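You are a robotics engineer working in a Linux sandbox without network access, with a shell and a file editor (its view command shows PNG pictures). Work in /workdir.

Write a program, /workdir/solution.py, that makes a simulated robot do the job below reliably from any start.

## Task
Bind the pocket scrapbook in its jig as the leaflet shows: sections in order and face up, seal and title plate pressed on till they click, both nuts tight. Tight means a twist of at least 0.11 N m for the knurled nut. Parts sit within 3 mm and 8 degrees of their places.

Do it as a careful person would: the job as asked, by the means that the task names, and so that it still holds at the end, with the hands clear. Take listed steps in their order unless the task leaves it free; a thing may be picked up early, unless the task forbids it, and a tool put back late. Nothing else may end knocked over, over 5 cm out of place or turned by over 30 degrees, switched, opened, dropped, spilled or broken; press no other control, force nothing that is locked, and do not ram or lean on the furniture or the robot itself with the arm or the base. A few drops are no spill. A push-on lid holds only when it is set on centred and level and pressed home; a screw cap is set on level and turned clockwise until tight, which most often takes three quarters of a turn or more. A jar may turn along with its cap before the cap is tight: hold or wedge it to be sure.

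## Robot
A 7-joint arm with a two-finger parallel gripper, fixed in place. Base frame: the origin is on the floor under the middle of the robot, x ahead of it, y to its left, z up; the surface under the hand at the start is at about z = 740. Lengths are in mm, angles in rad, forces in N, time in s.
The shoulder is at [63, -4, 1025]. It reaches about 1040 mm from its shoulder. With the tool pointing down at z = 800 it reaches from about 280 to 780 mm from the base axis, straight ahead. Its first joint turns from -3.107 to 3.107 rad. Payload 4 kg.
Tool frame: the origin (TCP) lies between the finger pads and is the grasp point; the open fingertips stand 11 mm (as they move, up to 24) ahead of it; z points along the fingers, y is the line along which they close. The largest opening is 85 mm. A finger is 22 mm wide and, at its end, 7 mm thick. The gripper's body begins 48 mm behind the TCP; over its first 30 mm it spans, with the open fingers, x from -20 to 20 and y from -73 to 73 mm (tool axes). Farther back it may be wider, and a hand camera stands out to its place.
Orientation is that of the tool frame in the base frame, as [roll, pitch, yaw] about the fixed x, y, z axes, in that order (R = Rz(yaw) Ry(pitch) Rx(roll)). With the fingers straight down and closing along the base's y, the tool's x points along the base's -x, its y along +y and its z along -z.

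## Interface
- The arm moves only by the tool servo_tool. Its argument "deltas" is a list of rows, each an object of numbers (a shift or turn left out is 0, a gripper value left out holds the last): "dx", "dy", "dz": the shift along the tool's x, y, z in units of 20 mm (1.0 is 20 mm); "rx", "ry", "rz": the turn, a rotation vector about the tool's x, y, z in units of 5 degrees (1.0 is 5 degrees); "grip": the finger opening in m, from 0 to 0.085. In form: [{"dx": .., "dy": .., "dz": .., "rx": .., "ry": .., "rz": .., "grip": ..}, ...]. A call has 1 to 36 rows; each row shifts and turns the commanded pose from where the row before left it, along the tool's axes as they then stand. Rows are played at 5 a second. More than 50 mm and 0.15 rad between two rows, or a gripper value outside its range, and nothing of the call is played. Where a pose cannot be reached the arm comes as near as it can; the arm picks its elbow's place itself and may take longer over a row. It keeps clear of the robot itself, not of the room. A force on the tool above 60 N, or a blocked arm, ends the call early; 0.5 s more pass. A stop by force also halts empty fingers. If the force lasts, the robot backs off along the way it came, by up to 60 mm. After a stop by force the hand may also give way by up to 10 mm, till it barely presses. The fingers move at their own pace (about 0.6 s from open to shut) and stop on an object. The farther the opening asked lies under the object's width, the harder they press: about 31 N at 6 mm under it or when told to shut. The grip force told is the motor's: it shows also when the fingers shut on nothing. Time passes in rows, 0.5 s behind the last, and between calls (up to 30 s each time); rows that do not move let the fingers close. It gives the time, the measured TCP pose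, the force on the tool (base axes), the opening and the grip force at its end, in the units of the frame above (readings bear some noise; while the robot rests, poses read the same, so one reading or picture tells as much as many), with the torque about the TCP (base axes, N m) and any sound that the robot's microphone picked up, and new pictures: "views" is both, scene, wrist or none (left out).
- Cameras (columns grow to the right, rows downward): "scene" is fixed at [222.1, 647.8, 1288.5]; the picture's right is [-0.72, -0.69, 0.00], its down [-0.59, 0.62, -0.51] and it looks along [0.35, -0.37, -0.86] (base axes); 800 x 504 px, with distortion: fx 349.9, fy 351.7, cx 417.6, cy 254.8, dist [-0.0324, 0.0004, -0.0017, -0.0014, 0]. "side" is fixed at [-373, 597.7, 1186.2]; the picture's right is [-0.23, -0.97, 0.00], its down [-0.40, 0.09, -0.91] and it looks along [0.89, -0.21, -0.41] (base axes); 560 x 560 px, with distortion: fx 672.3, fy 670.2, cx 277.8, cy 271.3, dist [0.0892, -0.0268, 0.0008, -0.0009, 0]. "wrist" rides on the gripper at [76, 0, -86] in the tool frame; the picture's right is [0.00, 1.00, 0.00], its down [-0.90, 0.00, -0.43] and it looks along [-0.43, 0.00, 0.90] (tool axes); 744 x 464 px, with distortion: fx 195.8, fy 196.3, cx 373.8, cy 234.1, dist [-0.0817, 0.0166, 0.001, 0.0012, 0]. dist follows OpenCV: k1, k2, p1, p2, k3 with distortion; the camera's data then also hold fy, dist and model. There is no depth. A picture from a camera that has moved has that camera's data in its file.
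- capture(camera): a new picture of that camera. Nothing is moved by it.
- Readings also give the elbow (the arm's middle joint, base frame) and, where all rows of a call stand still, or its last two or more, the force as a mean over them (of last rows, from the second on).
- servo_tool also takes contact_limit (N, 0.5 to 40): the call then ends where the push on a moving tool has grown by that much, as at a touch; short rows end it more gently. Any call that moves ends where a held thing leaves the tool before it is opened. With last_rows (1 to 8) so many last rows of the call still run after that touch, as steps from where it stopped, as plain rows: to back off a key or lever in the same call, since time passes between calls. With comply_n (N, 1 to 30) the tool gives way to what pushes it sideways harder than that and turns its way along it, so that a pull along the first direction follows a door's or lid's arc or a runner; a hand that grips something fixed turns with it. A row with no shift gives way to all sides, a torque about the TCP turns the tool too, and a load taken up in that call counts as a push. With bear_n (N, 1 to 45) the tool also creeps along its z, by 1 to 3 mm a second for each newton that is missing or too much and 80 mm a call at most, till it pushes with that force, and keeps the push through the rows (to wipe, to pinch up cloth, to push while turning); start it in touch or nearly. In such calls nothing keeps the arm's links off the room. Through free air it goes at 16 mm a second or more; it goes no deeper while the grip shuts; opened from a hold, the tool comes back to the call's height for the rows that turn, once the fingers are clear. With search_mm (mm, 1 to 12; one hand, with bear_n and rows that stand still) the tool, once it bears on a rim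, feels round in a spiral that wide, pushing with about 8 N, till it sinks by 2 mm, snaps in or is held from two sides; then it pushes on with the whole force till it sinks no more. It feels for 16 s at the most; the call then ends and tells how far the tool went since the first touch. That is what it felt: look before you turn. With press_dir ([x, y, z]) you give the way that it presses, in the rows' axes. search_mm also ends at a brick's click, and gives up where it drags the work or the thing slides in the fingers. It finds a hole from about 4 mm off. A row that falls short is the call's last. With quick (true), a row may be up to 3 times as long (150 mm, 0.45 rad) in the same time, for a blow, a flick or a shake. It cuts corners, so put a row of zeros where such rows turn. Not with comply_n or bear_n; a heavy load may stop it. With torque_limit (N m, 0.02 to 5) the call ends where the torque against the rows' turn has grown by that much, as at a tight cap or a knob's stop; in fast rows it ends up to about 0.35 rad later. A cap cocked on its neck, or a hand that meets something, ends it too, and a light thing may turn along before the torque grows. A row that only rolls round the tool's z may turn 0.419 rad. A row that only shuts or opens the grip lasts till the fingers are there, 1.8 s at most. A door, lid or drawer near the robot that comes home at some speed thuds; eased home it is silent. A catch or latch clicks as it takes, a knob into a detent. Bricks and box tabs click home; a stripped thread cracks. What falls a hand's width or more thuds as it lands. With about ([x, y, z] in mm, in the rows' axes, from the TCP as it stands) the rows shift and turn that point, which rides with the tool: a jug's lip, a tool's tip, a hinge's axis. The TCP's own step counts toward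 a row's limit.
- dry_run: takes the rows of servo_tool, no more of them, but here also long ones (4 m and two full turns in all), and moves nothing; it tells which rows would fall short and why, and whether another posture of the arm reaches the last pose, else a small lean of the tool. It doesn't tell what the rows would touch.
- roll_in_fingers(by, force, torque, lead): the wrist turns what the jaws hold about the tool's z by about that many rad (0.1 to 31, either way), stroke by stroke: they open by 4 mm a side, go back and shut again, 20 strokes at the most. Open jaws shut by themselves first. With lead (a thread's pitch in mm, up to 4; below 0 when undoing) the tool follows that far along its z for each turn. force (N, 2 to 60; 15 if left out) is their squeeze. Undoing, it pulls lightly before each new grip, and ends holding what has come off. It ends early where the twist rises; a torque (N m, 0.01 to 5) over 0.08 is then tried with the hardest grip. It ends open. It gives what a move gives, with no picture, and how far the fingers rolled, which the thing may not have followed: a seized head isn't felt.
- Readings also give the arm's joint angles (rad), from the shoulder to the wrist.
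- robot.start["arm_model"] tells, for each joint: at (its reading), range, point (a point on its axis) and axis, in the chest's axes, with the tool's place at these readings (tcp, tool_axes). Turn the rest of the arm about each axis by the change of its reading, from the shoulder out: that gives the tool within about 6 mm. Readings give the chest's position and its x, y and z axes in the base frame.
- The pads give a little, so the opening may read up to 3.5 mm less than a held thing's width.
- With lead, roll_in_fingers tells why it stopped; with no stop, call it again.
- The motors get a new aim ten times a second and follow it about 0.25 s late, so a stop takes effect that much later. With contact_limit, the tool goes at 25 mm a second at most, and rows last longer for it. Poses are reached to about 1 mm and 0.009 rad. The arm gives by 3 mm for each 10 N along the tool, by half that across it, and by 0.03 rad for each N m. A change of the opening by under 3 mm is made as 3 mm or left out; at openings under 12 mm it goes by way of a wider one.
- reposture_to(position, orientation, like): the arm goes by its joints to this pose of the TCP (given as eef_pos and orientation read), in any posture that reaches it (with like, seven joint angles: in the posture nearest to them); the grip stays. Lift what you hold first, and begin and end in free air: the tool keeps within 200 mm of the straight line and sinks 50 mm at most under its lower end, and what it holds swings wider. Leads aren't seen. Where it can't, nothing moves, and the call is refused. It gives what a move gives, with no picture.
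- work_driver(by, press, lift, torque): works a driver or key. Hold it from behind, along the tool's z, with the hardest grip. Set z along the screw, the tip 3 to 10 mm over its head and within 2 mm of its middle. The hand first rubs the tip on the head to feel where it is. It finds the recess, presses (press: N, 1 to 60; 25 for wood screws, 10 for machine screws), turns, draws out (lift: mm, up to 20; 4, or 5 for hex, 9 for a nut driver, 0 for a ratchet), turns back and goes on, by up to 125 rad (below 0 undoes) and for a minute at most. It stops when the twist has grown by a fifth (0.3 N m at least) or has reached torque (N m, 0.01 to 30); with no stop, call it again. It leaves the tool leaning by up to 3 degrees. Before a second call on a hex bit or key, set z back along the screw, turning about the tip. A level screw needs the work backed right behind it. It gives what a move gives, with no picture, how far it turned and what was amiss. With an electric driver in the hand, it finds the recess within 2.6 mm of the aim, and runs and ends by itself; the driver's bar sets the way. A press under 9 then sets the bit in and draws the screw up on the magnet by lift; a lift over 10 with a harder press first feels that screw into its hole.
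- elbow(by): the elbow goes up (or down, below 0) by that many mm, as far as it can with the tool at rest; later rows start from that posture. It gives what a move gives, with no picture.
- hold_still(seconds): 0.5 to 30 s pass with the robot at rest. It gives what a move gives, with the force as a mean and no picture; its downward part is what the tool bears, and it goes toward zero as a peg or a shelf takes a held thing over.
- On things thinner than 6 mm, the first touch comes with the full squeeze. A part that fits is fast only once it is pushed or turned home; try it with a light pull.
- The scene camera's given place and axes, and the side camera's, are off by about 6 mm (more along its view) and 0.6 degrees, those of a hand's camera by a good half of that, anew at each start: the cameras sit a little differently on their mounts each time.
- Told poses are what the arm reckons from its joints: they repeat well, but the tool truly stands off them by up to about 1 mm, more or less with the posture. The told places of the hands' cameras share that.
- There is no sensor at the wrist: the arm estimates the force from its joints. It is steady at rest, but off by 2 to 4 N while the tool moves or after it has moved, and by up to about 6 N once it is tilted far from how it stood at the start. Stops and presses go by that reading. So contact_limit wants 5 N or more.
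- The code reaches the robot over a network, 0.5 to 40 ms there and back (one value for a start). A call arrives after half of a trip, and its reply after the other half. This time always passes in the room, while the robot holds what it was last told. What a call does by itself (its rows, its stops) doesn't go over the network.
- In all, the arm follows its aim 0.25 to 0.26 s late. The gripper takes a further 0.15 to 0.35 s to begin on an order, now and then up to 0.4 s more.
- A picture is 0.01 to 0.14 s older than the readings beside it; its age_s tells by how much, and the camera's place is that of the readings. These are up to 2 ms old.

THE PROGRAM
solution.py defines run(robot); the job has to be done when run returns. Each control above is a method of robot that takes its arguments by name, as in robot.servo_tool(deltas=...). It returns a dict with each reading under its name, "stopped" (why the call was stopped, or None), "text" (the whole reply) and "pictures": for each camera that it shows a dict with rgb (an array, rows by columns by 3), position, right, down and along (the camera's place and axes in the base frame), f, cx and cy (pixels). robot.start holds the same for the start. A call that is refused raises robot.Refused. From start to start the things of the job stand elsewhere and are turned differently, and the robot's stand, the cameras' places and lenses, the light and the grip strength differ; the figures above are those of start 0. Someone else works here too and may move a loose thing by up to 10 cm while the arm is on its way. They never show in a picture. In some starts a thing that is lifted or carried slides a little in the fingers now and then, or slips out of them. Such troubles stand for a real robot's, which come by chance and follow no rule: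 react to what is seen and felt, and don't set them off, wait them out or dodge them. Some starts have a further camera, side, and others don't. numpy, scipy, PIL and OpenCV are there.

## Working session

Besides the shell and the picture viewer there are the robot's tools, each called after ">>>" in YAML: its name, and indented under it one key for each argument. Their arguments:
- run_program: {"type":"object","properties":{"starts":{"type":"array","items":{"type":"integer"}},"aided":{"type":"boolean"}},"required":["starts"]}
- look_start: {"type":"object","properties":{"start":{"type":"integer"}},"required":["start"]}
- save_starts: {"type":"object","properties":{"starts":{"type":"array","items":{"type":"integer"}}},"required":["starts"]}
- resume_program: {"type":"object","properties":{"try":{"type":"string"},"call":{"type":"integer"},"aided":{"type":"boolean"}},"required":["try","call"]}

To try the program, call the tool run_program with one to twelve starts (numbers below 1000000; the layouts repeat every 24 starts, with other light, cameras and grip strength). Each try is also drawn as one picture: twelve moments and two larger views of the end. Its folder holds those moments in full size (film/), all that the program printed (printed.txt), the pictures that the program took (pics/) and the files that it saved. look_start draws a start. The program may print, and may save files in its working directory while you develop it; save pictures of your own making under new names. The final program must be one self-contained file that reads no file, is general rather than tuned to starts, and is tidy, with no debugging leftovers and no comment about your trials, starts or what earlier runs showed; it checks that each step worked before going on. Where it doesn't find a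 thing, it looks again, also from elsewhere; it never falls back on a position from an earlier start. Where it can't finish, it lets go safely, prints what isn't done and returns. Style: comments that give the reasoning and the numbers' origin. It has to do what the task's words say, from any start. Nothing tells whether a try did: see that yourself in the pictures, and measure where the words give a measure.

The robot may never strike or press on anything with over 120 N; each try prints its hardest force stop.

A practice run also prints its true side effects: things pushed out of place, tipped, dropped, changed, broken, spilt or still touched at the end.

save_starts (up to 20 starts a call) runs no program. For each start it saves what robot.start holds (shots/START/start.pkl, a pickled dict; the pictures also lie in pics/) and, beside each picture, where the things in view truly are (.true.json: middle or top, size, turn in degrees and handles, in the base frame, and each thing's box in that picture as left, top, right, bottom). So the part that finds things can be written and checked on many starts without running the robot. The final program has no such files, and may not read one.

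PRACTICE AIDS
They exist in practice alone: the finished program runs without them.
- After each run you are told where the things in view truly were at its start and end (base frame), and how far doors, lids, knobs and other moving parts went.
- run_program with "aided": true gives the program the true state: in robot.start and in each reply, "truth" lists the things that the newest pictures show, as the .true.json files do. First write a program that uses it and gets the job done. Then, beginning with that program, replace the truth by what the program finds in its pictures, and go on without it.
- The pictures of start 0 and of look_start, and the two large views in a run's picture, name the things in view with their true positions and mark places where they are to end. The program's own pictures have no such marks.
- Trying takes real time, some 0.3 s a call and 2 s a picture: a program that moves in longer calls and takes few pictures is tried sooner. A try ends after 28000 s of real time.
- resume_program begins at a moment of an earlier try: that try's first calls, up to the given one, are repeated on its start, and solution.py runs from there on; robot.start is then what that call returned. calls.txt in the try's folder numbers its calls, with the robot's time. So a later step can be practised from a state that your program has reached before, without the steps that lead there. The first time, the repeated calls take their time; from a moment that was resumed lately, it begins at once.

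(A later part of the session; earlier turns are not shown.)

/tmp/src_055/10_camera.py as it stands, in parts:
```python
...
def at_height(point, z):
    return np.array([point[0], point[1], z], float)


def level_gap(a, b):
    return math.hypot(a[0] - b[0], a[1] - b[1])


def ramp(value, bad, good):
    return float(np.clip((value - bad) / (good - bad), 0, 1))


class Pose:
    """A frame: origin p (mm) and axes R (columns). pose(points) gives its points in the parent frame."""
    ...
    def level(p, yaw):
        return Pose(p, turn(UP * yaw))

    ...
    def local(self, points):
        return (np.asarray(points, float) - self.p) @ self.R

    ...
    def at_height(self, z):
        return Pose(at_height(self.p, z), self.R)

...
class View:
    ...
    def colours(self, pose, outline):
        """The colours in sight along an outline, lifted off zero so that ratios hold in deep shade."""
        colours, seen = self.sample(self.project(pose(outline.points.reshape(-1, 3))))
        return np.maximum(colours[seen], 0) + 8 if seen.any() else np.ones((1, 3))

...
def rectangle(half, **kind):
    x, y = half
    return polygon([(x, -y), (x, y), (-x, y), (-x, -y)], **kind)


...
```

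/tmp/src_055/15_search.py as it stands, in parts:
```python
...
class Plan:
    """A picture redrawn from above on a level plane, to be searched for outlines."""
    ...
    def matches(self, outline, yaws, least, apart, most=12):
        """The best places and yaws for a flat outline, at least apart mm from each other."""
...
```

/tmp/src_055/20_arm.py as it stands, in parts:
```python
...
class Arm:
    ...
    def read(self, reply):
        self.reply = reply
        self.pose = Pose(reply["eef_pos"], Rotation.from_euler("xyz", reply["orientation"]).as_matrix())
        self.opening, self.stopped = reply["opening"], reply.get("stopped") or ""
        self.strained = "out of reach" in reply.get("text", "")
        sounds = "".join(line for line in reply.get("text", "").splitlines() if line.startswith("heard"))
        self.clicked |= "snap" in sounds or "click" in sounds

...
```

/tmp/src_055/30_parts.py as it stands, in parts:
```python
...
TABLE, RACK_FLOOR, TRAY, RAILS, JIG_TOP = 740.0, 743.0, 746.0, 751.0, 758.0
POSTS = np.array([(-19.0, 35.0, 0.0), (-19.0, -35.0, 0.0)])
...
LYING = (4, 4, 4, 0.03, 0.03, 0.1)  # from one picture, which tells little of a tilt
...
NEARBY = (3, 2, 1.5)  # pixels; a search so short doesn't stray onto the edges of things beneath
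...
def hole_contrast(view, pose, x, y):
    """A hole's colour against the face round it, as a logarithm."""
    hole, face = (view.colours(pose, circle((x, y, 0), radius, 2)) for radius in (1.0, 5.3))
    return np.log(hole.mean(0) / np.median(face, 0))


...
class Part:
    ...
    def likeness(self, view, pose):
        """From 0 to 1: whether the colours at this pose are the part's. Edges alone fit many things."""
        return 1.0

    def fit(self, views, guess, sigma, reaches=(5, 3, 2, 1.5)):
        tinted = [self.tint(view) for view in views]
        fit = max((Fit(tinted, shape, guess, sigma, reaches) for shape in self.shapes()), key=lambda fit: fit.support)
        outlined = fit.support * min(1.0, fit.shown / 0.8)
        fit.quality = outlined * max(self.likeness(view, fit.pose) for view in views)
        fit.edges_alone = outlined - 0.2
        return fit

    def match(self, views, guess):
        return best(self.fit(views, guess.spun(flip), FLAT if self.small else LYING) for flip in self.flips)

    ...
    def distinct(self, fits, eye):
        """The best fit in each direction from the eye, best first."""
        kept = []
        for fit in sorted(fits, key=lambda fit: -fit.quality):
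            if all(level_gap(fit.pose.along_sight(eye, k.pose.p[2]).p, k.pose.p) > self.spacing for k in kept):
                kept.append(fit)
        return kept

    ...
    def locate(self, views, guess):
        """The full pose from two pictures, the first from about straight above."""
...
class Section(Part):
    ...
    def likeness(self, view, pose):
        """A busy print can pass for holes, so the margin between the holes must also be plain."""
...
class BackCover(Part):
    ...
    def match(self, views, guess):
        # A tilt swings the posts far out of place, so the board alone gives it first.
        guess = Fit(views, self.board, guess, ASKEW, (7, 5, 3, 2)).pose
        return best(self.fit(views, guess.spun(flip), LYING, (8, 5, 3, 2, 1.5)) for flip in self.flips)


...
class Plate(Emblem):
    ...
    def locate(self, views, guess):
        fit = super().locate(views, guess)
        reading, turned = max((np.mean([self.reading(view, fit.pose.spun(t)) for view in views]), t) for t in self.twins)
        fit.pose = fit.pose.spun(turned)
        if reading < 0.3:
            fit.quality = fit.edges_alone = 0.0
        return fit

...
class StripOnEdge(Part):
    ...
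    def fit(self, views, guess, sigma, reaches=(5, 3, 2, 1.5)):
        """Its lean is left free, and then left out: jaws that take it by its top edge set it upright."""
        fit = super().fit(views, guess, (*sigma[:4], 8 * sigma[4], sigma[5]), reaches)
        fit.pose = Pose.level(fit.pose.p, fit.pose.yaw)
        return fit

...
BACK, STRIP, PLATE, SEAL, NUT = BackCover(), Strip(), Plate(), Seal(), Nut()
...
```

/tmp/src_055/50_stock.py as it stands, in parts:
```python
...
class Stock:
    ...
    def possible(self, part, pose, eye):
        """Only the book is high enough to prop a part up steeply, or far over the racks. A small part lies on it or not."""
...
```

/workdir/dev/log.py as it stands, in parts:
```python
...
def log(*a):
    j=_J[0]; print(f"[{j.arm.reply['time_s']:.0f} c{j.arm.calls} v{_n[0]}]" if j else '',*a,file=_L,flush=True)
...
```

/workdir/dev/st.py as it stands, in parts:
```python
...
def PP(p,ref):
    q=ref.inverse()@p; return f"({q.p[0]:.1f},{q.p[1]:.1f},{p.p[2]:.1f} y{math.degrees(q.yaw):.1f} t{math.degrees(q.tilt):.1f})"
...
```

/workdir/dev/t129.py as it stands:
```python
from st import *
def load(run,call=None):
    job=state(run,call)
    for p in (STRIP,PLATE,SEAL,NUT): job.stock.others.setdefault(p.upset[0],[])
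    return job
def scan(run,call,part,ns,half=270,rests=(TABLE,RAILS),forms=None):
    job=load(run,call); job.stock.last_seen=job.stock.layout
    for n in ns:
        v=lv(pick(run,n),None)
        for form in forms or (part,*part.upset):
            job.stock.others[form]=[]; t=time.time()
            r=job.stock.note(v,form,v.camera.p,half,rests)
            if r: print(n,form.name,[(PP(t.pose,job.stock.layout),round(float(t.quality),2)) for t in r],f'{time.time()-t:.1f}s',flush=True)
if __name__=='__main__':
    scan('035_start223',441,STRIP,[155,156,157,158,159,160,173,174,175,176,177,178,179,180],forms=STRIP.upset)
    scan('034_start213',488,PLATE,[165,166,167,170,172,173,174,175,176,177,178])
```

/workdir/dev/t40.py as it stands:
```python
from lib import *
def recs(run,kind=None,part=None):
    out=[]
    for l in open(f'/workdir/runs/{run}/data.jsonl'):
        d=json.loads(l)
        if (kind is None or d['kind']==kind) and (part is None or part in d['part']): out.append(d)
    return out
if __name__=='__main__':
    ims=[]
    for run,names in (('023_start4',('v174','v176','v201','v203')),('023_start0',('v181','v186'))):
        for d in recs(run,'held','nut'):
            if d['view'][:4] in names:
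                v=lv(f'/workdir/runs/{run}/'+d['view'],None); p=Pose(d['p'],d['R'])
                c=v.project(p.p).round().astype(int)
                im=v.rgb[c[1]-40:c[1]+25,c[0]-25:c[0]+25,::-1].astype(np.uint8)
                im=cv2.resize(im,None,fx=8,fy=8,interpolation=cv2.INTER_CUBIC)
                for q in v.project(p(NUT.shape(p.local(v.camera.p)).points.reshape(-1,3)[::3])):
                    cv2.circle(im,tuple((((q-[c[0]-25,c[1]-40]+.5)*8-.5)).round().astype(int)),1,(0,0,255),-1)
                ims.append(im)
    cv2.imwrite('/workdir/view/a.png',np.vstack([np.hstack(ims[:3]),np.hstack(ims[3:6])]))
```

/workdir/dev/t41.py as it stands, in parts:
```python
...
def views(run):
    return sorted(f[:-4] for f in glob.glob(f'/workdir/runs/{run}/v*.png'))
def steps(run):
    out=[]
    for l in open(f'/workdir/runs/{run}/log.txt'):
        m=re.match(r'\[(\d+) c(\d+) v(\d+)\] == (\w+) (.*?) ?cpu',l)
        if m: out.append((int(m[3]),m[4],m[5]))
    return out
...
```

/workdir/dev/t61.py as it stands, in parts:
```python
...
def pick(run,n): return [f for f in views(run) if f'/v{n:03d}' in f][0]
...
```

```bash
cd /workdir/dev; cat t61.py | head -30; cat > t141.py <<'E'
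from t129 import *
run='055_start249'; job=load(run,448); s=job.stock; L=s.layout
V=lambda n: lv(pick(run,n),None)
truth=(L@Pose.level((-133,43.4,0),math.radians(177.3))).at_height(754)
for n in (154,155,156,157,158,159,160,161,162,163,164,165):
    v=V(n); f=STRIP.fit([v],truth,LYING)
    print(n,PP(f.pose,L),'sup %.2f shown %.2f like %.2f q %.2f'%(f.support,f.shown,STRIP.likeness(v,f.pose),f.quality),'possible',s.possible(STRIP,f.pose,v.camera.p), 'tool',PP(v.tool,L))
for a,b in ((154,155),(158,159),(161,162)):
    vs=[V(a),V(b)]
    f=STRIP.locate(vs,truth); print(a,b,PP(f.pose,L),round(f.quality,2),round(f.support,2))
    f=STRIP.fit(vs,truth,(4,4,4,0.12,0.03,0.1)); print('   plain',PP(f.pose,L),round(f.quality,2),round(f.support,2))
E
python t141.py
```

```text
from t41 import *
def pick(run,n): return [f for f in views(run) if f'/v{n:03d}' in f][0]
def pics(run,ns,cols=3,scale=0.6,crop=None):
    ims=[]
    for n in ns:
        r,n=(run,n) if isinstance(n,int) else n
        im=cv2.imread(pick(r,n)+'.png')
        if crop: im=im[crop[1]:crop[3],crop[0]:crop[2]]
        im=cv2.resize(im,None,fx=scale,fy=scale,interpolation=cv2.INTER_CUBIC); cv2.putText(im,str(n),(5,18),0,0.6,(0,0,255),2); ims.append(im)
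    while len(ims)%cols: ims.append(0*ims[0])
    cv2.imwrite('/workdir/view/a.png',np.vstack([np.hstack(ims[k:k+cols]) for k in range(0,len(ims),cols)]))
if __name__=='__main__':
    pics(sys.argv[1],[int(a) for a in sys.argv[2].split(',')],int(sys.argv[3]) if len(sys.argv)>3 else 3,float(sys.argv[4]) if len(sys.argv)>4 else .6,[int(a) for a in sys.argv[5].split(',')] if len(sys.argv)>5 else None)
154 (-133.1,43.4,753.5 y177.3 t1.1) sup 0.81 shown 1.00 like 0.00 q 0.00 possible True tool (-134.0,8.8,845.5 y87.8 t0.2)
155 (-133.3,42.0,752.4 y177.3 t1.1) sup 0.82 shown 1.00 like 0.00 q 0.00 possible True tool (-132.7,44.8,799.4 y87.4 t1.0)
156 (-132.4,43.9,754.7 y177.2 t0.3) sup 0.88 shown 1.00 like 0.00 q 0.00 possible True tool (-114.6,28.8,857.4 y87.6 t17.1)
157 (-132.4,44.2,754.4 y177.3 t0.2) sup 0.89 shown 1.00 like 0.91 q 0.81 possible True tool (-114.8,17.7,860.6 y87.6 t17.6)
158 (-133.0,43.4,753.7 y177.4 t0.7) sup 0.80 shown 1.00 like 0.00 q 0.00 possible True tool (-135.2,-4.5,847.1 y87.3 t1.0)
159 (-132.9,43.6,754.8 y177.1 t0.2) sup 0.74 shown 1.00 like 0.05 q 0.04 possible True tool (-134.2,31.5,800.6 y87.3 t0.3)
160 (-133.0,42.6,753.7 y177.5 t0.4) sup 0.86 shown 1.00 like 1.00 q 0.86 possible True tool (-132.7,3.0,836.4 y87.9 t11.3)
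161 (-132.8,43.3,755.6 y177.2 t0.7) sup 0.84 shown 1.00 like 0.14 q 0.11 possible True tool (-135.4,-3.6,845.7 y87.5 t0.7)
162 (-133.1,43.6,754.2 y177.2 t0.3) sup 0.77 shown 1.00 like 0.00 q 0.00 possible True tool (-133.4,31.6,802.2 y87.1 t1.0)
163 (-132.8,43.4,752.9 y179.3 t0.1) sup 0.46 shown 1.00 like 0.00 q 0.00 possible True tool (-140.1,0.4,847.4 y86.3 t11.4)
164 (-133.0,43.2,754.4 y178.6 t0.1) sup 0.56 shown 1.00 like 0.00 q 0.00 possible True tool (-132.8,-26.0,861.9 y90.3 t0.2)
165 (-135.0,43.8,752.3 y173.6 t0.2) sup 0.51 shown 1.00 like 0.00 q 0.00 possible True tool (-192.6,-50.9,862.9 y90.3 t0.2)
154 155 (-132.9,44.2,762.0 y174.7 t18.3) 0.16 0.6
   plain (-133.1,43.3,754.4 y177.3 t0.3) 0.0 0.8
158 159 (-132.8,44.1,750.2 y177.7 t12.0) 0.11 0.54
   plain (-133.0,43.4,753.9 y177.3 t0.9) 0.0 0.78
161 162 (-132.9,40.8,762.0 y174.9 t14.2) 0.39 0.74
   plain (-133.0,43.3,753.4 y177.2 t1.1) 0.06 0.77
```

```bash
cd /workdir/dev; cat t41.py | head -30; cat > t142.py <<'E'
from t129 import *
import json,random,pickle
def feats(v,pose):
    face=v.colours(pose,rectangle((4,27)))
    brassy=ramp(np.percentile(face[:,2]/face[:,0],30),1.2,0.6)
    hc=np.array([hole_contrast(v,pose,0,y) for y in POSTS[:,1]])
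    beyond=v.colours(pose,rectangle((12,40),z=-3))
    rel=np.percentile(face[:,2]/face[:,0],40)/np.percentile(beyond[:,2]/beyond[:,0],25)
    return [brassy,*hc.mean(1),*np.abs(hc).max(1),rel]
rows=[]
runs=sorted(d.split('/')[-1] for d in glob.glob('/workdir/runs/05[35]_start*'))+sorted(d.split('/')[-1] for d in glob.glob('/workdir/runs/03[345]_start*'))
for run in runs:
    seen=set()
    for l in open(f'/workdir/runs/{run}/data.jsonl'):
        d=json.loads(l)
        if d['part']=='brass strip' and d['kind'] in('note','measure') and d['view'] not in seen:
            v=lv(f'/workdir/runs/{run}/'+d['view'],None); f=STRIP.fit([v],Pose(d['p'],d['R']),LYING)
            if f.support>0.65: seen.add(d['view']); rows.append((run,d['view'],f.support*min(1,f.shown/.8),*feats(v,f.pose)))
pickle.dump(rows,open('/tmp/strip_true.pkl','wb'))
print(len(rows))
a=np.array([r[2:] for r in rows]); np.set_printoptions(precision=2,suppress=True,linewidth=200)
print(np.percentile(a,[0,2,5,25,50,75,95,100],axis=0))
for r in rows:
    if max(r[4:6])>-0.4: print(r[0],r[1][:4],np.array(r[2:]))
E
timeout 550 python t142.py
```

```text
from t40 import *
import re
def views(run):
    return sorted(f[:-4] for f in glob.glob(f'/workdir/runs/{run}/v*.png'))
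def steps(run):
    out=[]
    for l in open(f'/workdir/runs/{run}/log.txt'):
        m=re.match(r'\[(\d+) c(\d+) v(\d+)\] == (\w+) (.*?) ?cpu',l)
        if m: out.append((int(m[3]),m[4],m[5]))
    return out
def calpose(run):
    for l in open(f'/workdir/runs/{run}/log.txt'):
        m=re.search(r'cal True \[(.*?)\] (\S+) \[(.*)\]',l)
        if m: return Pose.level([float(x) for x in m[1].split()],math.radians(float(m[2]))),m[3]
if __name__=='__main__':
  for s in map(int,sys.argv[1:]):
    run=f'023_start{s}'; lay,mt=calpose(run); print(run,lay.p,mt); t=tr(s%24); j=[v for k,v in t.items() if 'jig' in k][0]
    print('true jig',lay.local(tpose(j).p),j['yaw']-math.degrees(lay.yaw))
    st=steps(run); vs=views(run); names={b.name:b for b in BOARDS}
    book=Book(lay); book.layers=[BACK]; g=lay
    for (v0,kind,name),(v1,_,_) in zip(st,st[1:]):
        if name not in names: continue
        seg=vs[v0:v1]; gate=[f for f in seg if 'approach' in f]; vb=[f for f in seg if 'view_book' in f][-2:]
        def ff(fs,blank=False):
            V=[lv(f,None) for f in fs]
            f=book.fit(V,g); q=lay.inverse()@f.pose
            return f'{q.p[0]:5.1f},{q.p[1]:5.1f},{q.p[2]:5.1f} {math.degrees(q.yaw):5.1f} s{f.support:.2f}',f.pose
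        a=ff(gate[-1:])[0]; book.layers.append(names[name]); b,p=ff(vb)
        print(f'{name[:6]:6s} gate {a} | top {ff(vb[:1])[0]} | side {ff(vb[1:])[0]} | both {b}')
        g=Pose.level(at_height(p.p,JIG_TOP),p.yaw)
210
[[ 0.66  0.65 -2.54 -2.55  0.27  0.05  0.48]
 [ 0.7   0.91 -2.4  -2.39  0.46  0.55  0.52]
 [ 0.75  1.   -2.2  -2.2   0.66  0.64  0.53]
 [ 0.87  1.   -1.65 -1.6   1.26  1.3   0.58]
 [ 0.91  1.   -1.25 -1.3   1.58  1.63  0.63]
 [ 0.94  1.   -0.95 -1.    1.94  1.96  0.71]
 [ 0.96  1.   -0.42 -0.45  2.62  2.46  1.2 ]
 [ 0.99  1.    0.25  0.05  2.93  2.95  2.58]]
053_start232 v149 [ 0.93  1.   -1.8  -0.28  1.94  0.68  0.67]
053_start234 v172 [ 0.86  1.   -1.57 -0.07  1.82  0.32  0.62]
053_start235 v152 [ 0.91  1.   -0.89 -0.35  1.03  0.55  0.62]
053_start238 v153 [ 0.89  1.   -0.31 -2.27  0.74  2.57  0.61]
055_start249 v154 [0.81 1.   0.25 0.05 0.63 0.55 0.62]
055_start249 v158 [ 0.8   1.    0.23 -0.66  0.56  0.83  0.54]
055_start249 v161 [ 0.84  1.   -0.07 -0.3   0.27  0.55  0.6 ]
055_start249 v162 [ 0.71  1.    0.17 -0.02  0.34  0.05  0.63]
033_start171 v148 [ 0.84  1.   -0.04 -1.91  0.37  2.17  0.68]
033_start178 v173 [ 0.89  1.   -1.56 -0.15  1.91  0.61  0.52]
034_start201 v163 [ 0.69  1.   -0.34 -0.51  0.46  0.68  0.97]
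034_start206 v154 [ 0.9   1.   -0.4  -1.73  0.82  2.15  0.59]
035_start223 v165 [ 0.68  1.   -0.4  -0.37  0.55  0.41  0.96]
035_start223 v168 [ 0.69  1.   -0.38 -0.44  0.44  0.56  0.97]
035_start223 v197 [ 0.75  1.   -0.48 -0.37  0.7   0.63  0.68]
035_start223 v210 [ 0.71  1.   -0.28 -0.45  0.46  0.62  0.63]
```

```bash
cd /workdir/dev; cat > t143.py <<'E'
from t129 import *
import json,random,pickle,sys
exec(open('t142.py').read().split('rows=[]')[0].split('import json,random,pickle')[1])
np.set_printoptions(precision=2,suppress=True,linewidth=200)
part=int(sys.argv[1]); rows=[]
jobs=[('055_start249',448,n) for n in range(165,219)]
for d in sorted(glob.glob('/workdir/runs/05[35]_start*')):
    run=d.split('/')[-1]
    st=[s for s in steps(run) if s[1]=='screw_on_nut']
    if st: jobs+=[(run,None,int(f.split('/v')[-1][:3])) for f in views(run) if int(f.split('/v')[-1][:3])>=st[0][0] and ('find' in f or 'glimpse' in f)][:3]
for run,call,n in jobs[part::2]:
    job=load(run,call); L=job.stock.layout; v=lv(pick(run,n),None); fits=[]
    for rest in (TABLE,RAILS):
        plan=Plan(v,at_height(v.camera.p,rest+3),250,STRIP.step)
        fits+=[STRIP.match([v],g) for g in plan.matches(STRIP.flat,STRIP.yaws,0.3,STRIP.spacing)]
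    for f in fits: f.quality=f.edges_alone+.2
    for f in STRIP.distinct(fits,v.camera.p):
        if f.quality>0.48 and job.stock.possible(STRIP,f.pose,v.camera.p):
            true=run=='055_start249' and level_gap(L.local(f.pose.p),(-133,43.4))<8
            rows.append((run,n,true,PP(f.pose,L),f.quality,*feats(v,f.pose)))
pickle.dump(rows,open(f'/tmp/strip_false{part}.pkl','wb'))
E
(timeout 560 python t143.py 0 & timeout 560 python t143.py 1; wait); python - <<'E'
import pickle,numpy as np
np.set_printoptions(precision=2,suppress=True,linewidth=200)
rows=pickle.load(open('/tmp/strip_false0.pkl','rb'))+pickle.load(open('/tmp/strip_false1.pkl','rb'))
print(len(rows))
for r in sorted(rows,key=lambda r:(not r[2],-r[4]))[:70]: print(r[0][4:],r[1],r[2],r[3],np.array(r[4:]))
E
```

```text
853
start249 202 True (-138.3,43.5,753.9 y178.2 t0.7) [0.92 1.   0.03 0.27 0.33 0.65 0.62]
start249 199 True (-137.0,44.1,755.5 y178.5 t0.5) [ 0.9   1.   -0.45  0.06  0.55  0.4   0.85]
start249 206 True (-139.6,44.6,753.1 y-2.6 t0.7) [ 0.87  1.   -0.68  0.24  0.76  0.52  0.93]
start249 205 True (-139.1,44.6,753.8 y177.8 t0.2) [ 0.85  1.   -0.1  -0.86  0.22  0.94  0.71]
start249 216 True (-137.8,44.2,752.6 y178.2 t0.7) [ 0.83  0.39 -0.35 -0.42  0.59  0.54  1.58]
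start249 218 True (-139.0,44.6,753.9 y-1.7 t0.1) [ 0.82  1.   -1.04  0.28  1.31  0.57  0.68]
start249 203 True (-139.5,44.2,755.0 y178.7 t1.0) [0.81 1.   0.46 0.07 0.87 0.37 0.61]
start249 217 True (-139.4,44.3,751.2 y178.1 t0.4) [ 0.8   1.   -0.11 -0.51  0.24  0.71  1.26]
start249 167 True (-138.7,45.0,754.7 y-1.7 t0.4) [ 0.79  1.   -0.59  0.3   0.76  0.62  0.68]
start249 165 True (-138.2,44.0,753.4 y178.0 t1.0) [ 0.79  0.34 -0.21 -0.33  0.45  0.45  1.57]
start249 166 True (-138.9,44.2,754.3 y178.4 t0.2) [ 0.76  0.88 -0.31 -0.43  0.44  0.7   1.41]
start249 194 True (-138.1,44.1,754.4 y178.6 t0.8) [ 0.75  0.71 -0.19 -0.61  0.28  0.74  1.32]
start249 204 True (-138.1,44.2,753.1 y178.5 t0.2) [ 0.74  1.    0.   -0.57  0.22  0.84  0.96]
start249 201 True (-137.0,44.5,751.0 y178.9 t1.9) [ 0.74  1.   -0.48 -0.1   0.74  0.26  1.05]
start249 214 True (-138.3,44.1,754.6 y178.6 t0.7) [ 0.73  0.69 -0.25 -0.4   0.33  0.52  1.33]
start249 200 True (-138.2,44.7,752.9 y178.2 t0.6) [ 0.72  1.   -0.38 -0.08  0.57  0.25  0.97]
start249 172 True (-139.7,44.7,752.4 y178.3 t0.4) [ 0.71  0.76 -0.18 -0.31  0.29  0.36  1.28]
start249 213 True (-137.8,44.5,755.1 y178.2 t0.4) [ 0.7   0.99 -0.08 -0.64  0.19  0.74  1.12]
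start249 174 True (-134.9,44.5,746.4 y-1.6 t0.4) [ 0.69  1.   -0.32 -0.14  0.37  0.2   0.91]
start249 168 True (-138.8,44.3,754.2 y178.5 t0.2) [ 0.69  1.    0.2  -0.72  0.47  0.76  0.71]
start232 161 False (198.9,40.4,742.5 y92.1 t1.5) [ 0.8   1.    0.02 -0.01  0.02  0.03  0.41]
start232 161 False (267.3,41.9,741.1 y92.1 t1.0) [ 0.78  1.   -0.02 -0.08  0.03  0.11  0.34]
start232 161 False (256.2,41.5,741.0 y91.9 t1.0) [ 0.78  1.   -0.02 -0.04  0.03  0.04  0.34]
start232 161 False (189.8,39.7,742.1 y92.2 t1.5) [0.77 1.   0.16 0.01 0.19 0.02 0.4 ]
start249 198 False (55.0,21.9,753.1 y-0.0 t2.0) [0.77 1.   0.45 0.28 0.67 0.43 0.79]
start232 161 False (231.0,41.0,741.7 y92.2 t1.2) [ 0.77  1.    0.02 -0.06  0.03  0.07  0.3 ]
start249 211 False (58.3,13.4,758.4 y1.4 t2.0) [0.76 1.   0.13 0.18 0.19 0.23 0.88]
start232 161 False (280.7,42.9,741.6 y91.8 t0.9) [ 0.76  1.   -0.02  0.25  0.03  0.45  0.35]
start249 196 False (340.8,35.4,752.7 y81.8 t1.1) [0.75 1.   0.08 0.07 0.09 0.08 0.58]
start249 193 False (-141.3,44.6,749.7 y178.9 t1.2) [ 0.74  1.   -0.29 -0.74  0.39  0.88  1.14]
start232 161 False (239.2,42.7,743.5 y92.4 t1.7) [ 0.74  1.   -0.02  0.01  0.04  0.01  0.29]
start249 166 False (-249.8,-137.1,742.5 y90.0 t2.4) [0.74 1.   0.03 0.15 0.04 0.2  0.85]
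start232 161 False (217.7,41.2,742.6 y92.3 t1.5) [ 0.74  1.    0.04 -0.02  0.05  0.03  0.35]
start236 155 False (200.1,59.3,752.3 y103.6 t1.1) [0.74 1.   0.08 0.06 0.08 0.07 0.84]
start249 217 False (-244.1,-125.2,753.6 y87.5 t0.6) [0.74 1.   0.06 0.14 0.07 0.16 0.72]
start249 195 False (339.6,35.6,752.7 y81.6 t0.8) [0.74 1.   0.08 0.05 0.1  0.06 0.63]
start248 172 False (-55.7,-16.9,755.6 y1.3 t3.2) [0.74 1.   0.19 0.23 0.29 0.32 0.77]
start249 168 False (-54.1,37.0,753.0 y0.4 t1.0) [0.73 1.   0.15 0.07 0.17 0.11 0.84]
start249 195 False (321.8,38.3,752.9 y80.9 t0.2) [0.73 1.   0.07 0.07 0.08 0.09 0.57]
start245 171 False (295.6,-172.4,740.3 y84.2 t4.0) [0.73 1.   0.08 0.06 0.11 0.08 0.63]
start249 196 False (327.9,36.8,753.4 y80.5 t0.2) [0.73 1.   0.07 0.08 0.08 0.09 0.59]
start249 189 False (339.9,35.8,753.1 y81.0 t0.4) [0.73 1.   0.04 0.1  0.05 0.11 0.58]
start232 161 False (176.4,229.7,739.9 y83.0 t0.6) [ 0.73  0.83  0.32 -0.63  0.34  0.64  1.85]
start244 159 False (178.7,-101.0,752.8 y-92.8 t0.9) [0.73 1.   0.08 0.06 0.09 0.07 0.6 ]
start249 196 False (295.0,42.4,753.2 y80.9 t0.4) [0.73 1.   0.08 0.09 0.1  0.1  0.58]
start249 195 False (312.6,50.4,743.0 y80.6 t1.5) [0.73 1.   0.05 0.07 0.05 0.08 0.58]
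start249 195 False (295.5,42.9,752.6 y81.7 t1.0) [0.73 1.   0.09 0.05 0.1  0.06 0.56]
start244 159 False (164.2,-100.2,753.0 y-92.2 t0.7) [0.73 1.   0.11 0.06 0.13 0.07 0.58]
start242 244 False (208.4,-96.7,750.5 y106.2 t0.9) [0.73 1.   0.1  0.09 0.14 0.14 0.54]
start249 195 False (286.3,43.3,753.5 y80.4 t0.5) [0.73 1.   0.07 0.1  0.08 0.12 0.54]
start251 193 False (215.7,-162.2,753.5 y100.5 t0.5) [0.73 1.   0.09 0.12 0.11 0.17 0.35]
start234 181 False (55.4,28.9,754.5 y-179.4 t0.4) [0.72 1.   0.21 0.15 0.27 0.32 0.61]
start249 196 False (323.4,48.8,742.9 y81.0 t1.6) [0.72 1.   0.06 0.07 0.06 0.09 0.59]
start248 172 False (-55.6,-8.3,755.7 y-0.1 t1.7) [0.72 1.   0.28 0.26 0.38 0.35 0.77]
start249 217 False (-280.8,-124.3,753.2 y89.1 t1.0) [0.72 1.   0.05 0.03 0.06 0.04 0.69]
start249 196 False (273.2,46.0,753.2 y80.6 t0.6) [0.72 1.   0.05 0.08 0.05 0.09 0.58]
start231 170 False (325.0,-148.9,742.0 y84.5 t3.4) [0.72 1.   0.04 0.04 0.06 0.04 0.74]
start237 167 False (168.3,-166.9,754.2 y91.2 t0.5) [0.72 1.   0.04 0.08 0.07 0.11 0.51]
start249 195 False (322.0,49.4,742.5 y81.7 t1.8) [0.72 1.   0.06 0.07 0.06 0.09 0.58]
start246 170 False (-159.1,54.0,753.9 y73.2 t0.4) [0.72 0.95 0.14 0.1  0.15 0.11 1.  ]
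start249 196 False (291.6,54.0,743.0 y80.5 t1.2) [0.72 1.   0.04 0.07 0.04 0.08 0.59]
start246 170 False (-180.8,60.1,752.9 y72.8 t0.6) [0.72 0.97 0.1  0.1  0.11 0.11 1.  ]
start249 194 False (-246.3,-134.8,743.8 y87.8 t1.4) [0.72 1.   0.03 0.38 0.04 0.47 0.97]
start249 170 False (-55.2,11.3,755.0 y0.2 t0.4) [0.71 1.   0.2  0.51 0.24 0.54 0.75]
start251 193 False (262.1,-152.5,754.2 y101.0 t0.4) [0.71 1.   0.12 0.09 0.15 0.13 0.41]
start236 155 False (188.2,56.6,752.6 y103.7 t1.5) [0.71 1.   0.09 0.1  0.1  0.11 0.85]
start249 166 False (-281.1,-124.2,753.8 y87.9 t0.9) [0.71 1.   0.02 0.05 0.03 0.06 0.7 ]
start249 217 False (-280.4,-134.4,743.6 y87.7 t1.2) [0.71 1.   0.05 0.05 0.05 0.06 0.78]
start249 166 False (-263.1,-123.9,754.8 y87.1 t1.1) [0.71 1.   0.03 0.05 0.05 0.07 0.72]
start249 168 False (-55.1,-32.5,753.9 y0.4 t0.3) [ 0.71  1.    0.05 -0.12  0.09  0.16  0.91]
```

```bash
cd /workdir/dev; cat > t144.py <<'E'
from t129 import *
import json,pickle,re
np.set_printoptions(precision=2,suppress=True,linewidth=200)
def patch(v,pose): return v.plan(pose,(12,56),1.0)[:2]
T=[];F=[]
runs=sorted(d.split('/')[-1] for d in glob.glob('/workdir/runs/05[35]_start*'))+sorted(d.split('/')[-1] for d in glob.glob('/workdir/runs/03[345]_start*'))
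if sys.argv[1]=='0':
  for run in runs:
    seen=set()
    for l in open(f'/workdir/runs/{run}/data.jsonl'):
        d=json.loads(l)
        if d['part']=='brass strip' and d['kind'] in('note','measure','held') and d['view'] not in seen and d['kind']!='held':
            v=lv(f'/workdir/runs/{run}/'+d['view'],None); f=STRIP.fit([v],Pose(d['p'],d['R']),LYING)
            if f.support>0.6: seen.add(d['view']); T.append((run,d['view'][:4],f.edges_alone+.2,f.quality,*patch(v,f.pose)))
  pickle.dump(T,open('/tmp/sT.pkl','wb'))
else:
  rows=pickle.load(open('/tmp/strip_false0.pkl','rb'))+pickle.load(open('/tmp/strip_false1.pkl','rb'))
  last=None
  for r in sorted(rows,key=lambda r:r[:2]):
    if r[4]<0.52: continue
    if last!=r[:2]: job=load(r[0],448 if '249' in r[0] else None); v=lv(pick(*r[:2]),None); last=r[:2]
    x,y,z,yaw=map(float,re.findall(r'-?[\d.]+',r[3])[:4]); L=job.stock.layout
    f=STRIP.fit([v],(L@Pose.level((x,y,0),math.radians(yaw))).at_height(z),LYING,NEARBY)
    true='249' in r[0] and level_gap((x,y),(-137,44))<8
    (T if true else F).append((r[0],r[1],f.edges_alone+.2,f.quality,*patch(v,f.pose),r[3]))
  pickle.dump((T,F),open('/tmp/sF.pkl','wb'))
E
(timeout 560 python t144.py 0 & timeout 560 python t144.py 1; wait); cat > t145.py <<'E'
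import pickle,numpy as np,cv2
np.set_printoptions(precision=2,suppress=True,linewidth=200)
T=pickle.load(open('/tmp/sT.pkl','rb')); T2,F=pickle.load(open('/tmp/sF.pkl','rb'))
def feat(rgb,seen):
    c=np.log(np.maximum(rgb,0)+8)[:,10:15]
    d=np.abs(c[7:-7]-(c[:-14]+c[14:])/2).max(-1).mean(1)
    D=np.convolve(d,np.ones(3)/3,'same'); y=np.arange(-49,50)
    h=[D[y==s][0] for s in(-35,35)]
    return min(h),max(h),np.median(D[np.abs(y)<22])
for name,S in(('T',T),('T2',T2),('F',F)):
    a=np.array([(r[2],r[3],*feat(r[4],r[5])) for r in S]); print(name,len(S)); print(np.percentile(a,[0,2,10,50,90,98,100],axis=0))
    if name=='T2': print(a)
    if name=='T':
        for r,b in zip(S,a):
            if b[2]<.3: print(r[:2],b)
    if name=='F':
        for r,b in sorted(zip(S,a),key=lambda p:-p[1][2])[:25]: print(r[:2],r[-1],b)
E
python t145.py
```

```text
T 213
[[0.61 0.   0.05 0.09 0.01]
 [0.65 0.12 0.14 0.21 0.02]
 [0.8  0.66 0.72 1.07 0.04]
 [0.91 0.9  1.25 1.72 0.12]
 [0.95 0.95 1.81 2.37 0.25]
 [0.97 0.96 2.08 2.61 0.32]
 [0.99 0.99 2.47 2.79 0.38]]
('055_start249', 'v162') [0.71 0.   0.26 0.47 0.11]
('055_start249', 'v206') [0.61 0.59 0.05 0.09 0.08]
('034_start201', 'v163') [0.69 0.47 0.18 0.23 0.13]
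('034_start201', 'v189') [0.66 0.66 0.13 0.24 0.13]
('035_start223', 'v159') [0.65 0.61 0.1  0.1  0.07]
('035_start223', 'v162') [0.65 0.5  0.13 0.2  0.12]
('035_start223', 'v165') [0.64 0.57 0.17 0.19 0.1 ]
('035_start223', 'v168') [0.69 0.52 0.17 0.21 0.12]
('035_start223', 'v190') [0.78 0.74 0.11 0.23 0.13]
('035_start223', 'v193') [0.68 0.59 0.29 0.51 0.14]
('035_start223', 'v201') [0.72 0.64 0.26 0.28 0.2 ]
('035_start223', 'v216') [0.88 0.79 0.22 0.26 0.18]
T2 21
[[0.68 0.   0.21 0.5  0.  ]
 [0.69 0.   0.23 0.52 0.  ]
 [0.7  0.   0.28 0.59 0.01]
 [0.76 0.13 0.43 0.79 0.01]
 [0.85 0.25 0.62 1.03 0.02]
 [0.92 0.38 0.67 1.28 0.02]
 [0.93 0.41 0.69 1.29 0.02]]
[[0.79 0.12 0.48 0.57 0.  ]
 [0.76 0.41 0.46 0.76 0.02]
 [0.79 0.   0.57 0.79 0.01]
 [0.68 0.   0.46 1.03 0.01]
 [0.7  0.2  0.31 0.5  0.01]
 [0.69 0.18 0.21 0.59 0.01]
 [0.74 0.34 0.39 1.   0.01]
 [0.75 0.2  0.34 0.96 0.02]
 [0.9  0.   0.69 0.99 0.01]
 [0.72 0.11 0.34 0.64 0.01]
 [0.74 0.13 0.31 0.78 0.02]
 [0.93 0.   0.49 1.02 0.02]
 [0.81 0.   0.59 0.74 0.02]
 [0.74 0.   0.25 0.96 0.01]
 [0.85 0.18 0.28 1.29 0.02]
 [0.79 0.   0.65 0.9  0.02]
 [0.71 0.16 0.37 0.91 0.01]
 [0.73 0.25 0.43 0.76 0.02]
 [0.83 0.22 0.62 0.62 0.  ]
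 [0.8  0.18 0.32 0.78 0.02]
 [0.82 0.   0.52 1.26 0.01]]
F 674
[[0.42 0.   0.   0.01 0.01]
 [0.5  0.   0.01 0.01 0.01]
 [0.53 0.   0.01 0.01 0.01]
 [0.6  0.   0.02 0.03 0.02]
 [0.7  0.09 0.04 0.09 0.04]
 [0.74 0.35 0.09 0.25 0.09]
 [0.81 0.64 0.84 1.72 0.95]]
('053_start232', 161) (176.4,229.7,739.9 y83.0 t0.6) [0.74 0.   0.84 1.4  0.95]
('055_start242', 244) (209.9,44.3,754.8 y105.6 t0.9) [0.6  0.6  0.15 0.19 0.18]
('055_start242', 244) (195.0,39.4,753.8 y105.9 t0.9) [0.6  0.6  0.14 0.15 0.18]
('055_start242', 244) (142.7,24.1,753.1 y105.9 t1.0) [0.64 0.64 0.12 0.18 0.16]
('055_start242', 237) (-318.5,-78.2,749.1 y82.9 t3.4) [0.64 0.21 0.11 0.17 0.15]
('055_start249', 218) (186.4,-12.7,742.3 y81.0 t1.5) [0.62 0.39 0.11 0.21 0.06]
('055_start249', 167) (185.9,-12.2,742.7 y81.0 t1.4) [0.6  0.32 0.11 0.25 0.06]
('053_start237', 164) (215.7,296.7,744.2 y172.7 t1.5) [0.54 0.   0.1  0.13 0.09]
('055_start249', 206) (199.8,-15.9,743.0 y80.6 t0.4) [0.55 0.38 0.1  0.1  0.08]
('055_start249', 206) (239.7,-15.5,754.5 y80.1 t1.1) [0.63 0.51 0.09 0.1  0.08]
('055_start251', 193) (347.6,-148.7,740.4 y100.9 t2.8) [0.62 0.   0.09 0.13 0.07]
('055_start249', 206) (234.2,-22.9,741.2 y79.3 t2.3) [0.53 0.35 0.09 0.09 0.09]
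('055_start249', 168) (-54.1,37.0,753.0 y0.4 t1.0) [0.74 0.   0.09 0.23 0.1 ]
('055_start249', 187) (268.5,-180.5,739.5 y80.8 t0.4) [0.59 0.   0.09 0.1  0.09]
('053_start234', 181) (55.4,28.9,754.5 y-179.4 t0.4) [0.7  0.   0.09 0.12 0.06]
('055_start249', 187) (289.3,-183.9,739.6 y80.5 t0.6) [0.61 0.   0.09 0.12 0.09]
('055_start249', 186) (302.2,-186.0,738.5 y80.7 t0.1) [0.64 0.   0.09 0.1  0.08]
('053_start237', 164) (217.5,309.9,743.8 y172.8 t1.7) [0.59 0.   0.08 0.12 0.1 ]
('055_start249', 212) (56.5,-3.4,756.3 y0.8 t1.2) [0.71 0.34 0.08 0.13 0.08]
('055_start249', 168) (-55.1,-32.5,753.9 y0.4 t0.3) [0.71 0.   0.08 0.32 0.07]
('055_start249', 187) (298.3,-185.4,742.3 y80.7 t0.3) [0.62 0.   0.07 0.18 0.09]
('055_start249', 170) (-55.2,11.3,755.0 y0.2 t0.4) [0.72 0.   0.07 0.14 0.09]
('053_start238', 165) (123.8,308.0,753.6 y7.0 t0.4) [0.57 0.   0.07 0.09 0.04]
('055_start244', 159) (167.3,36.8,739.6 y-93.1 t1.4) [0.58 0.39 0.07 0.09 0.06]
('053_start235', 159) (178.2,25.1,742.2 y74.4 t0.9) [0.59 0.35 0.07 0.12 0.1 ]
```

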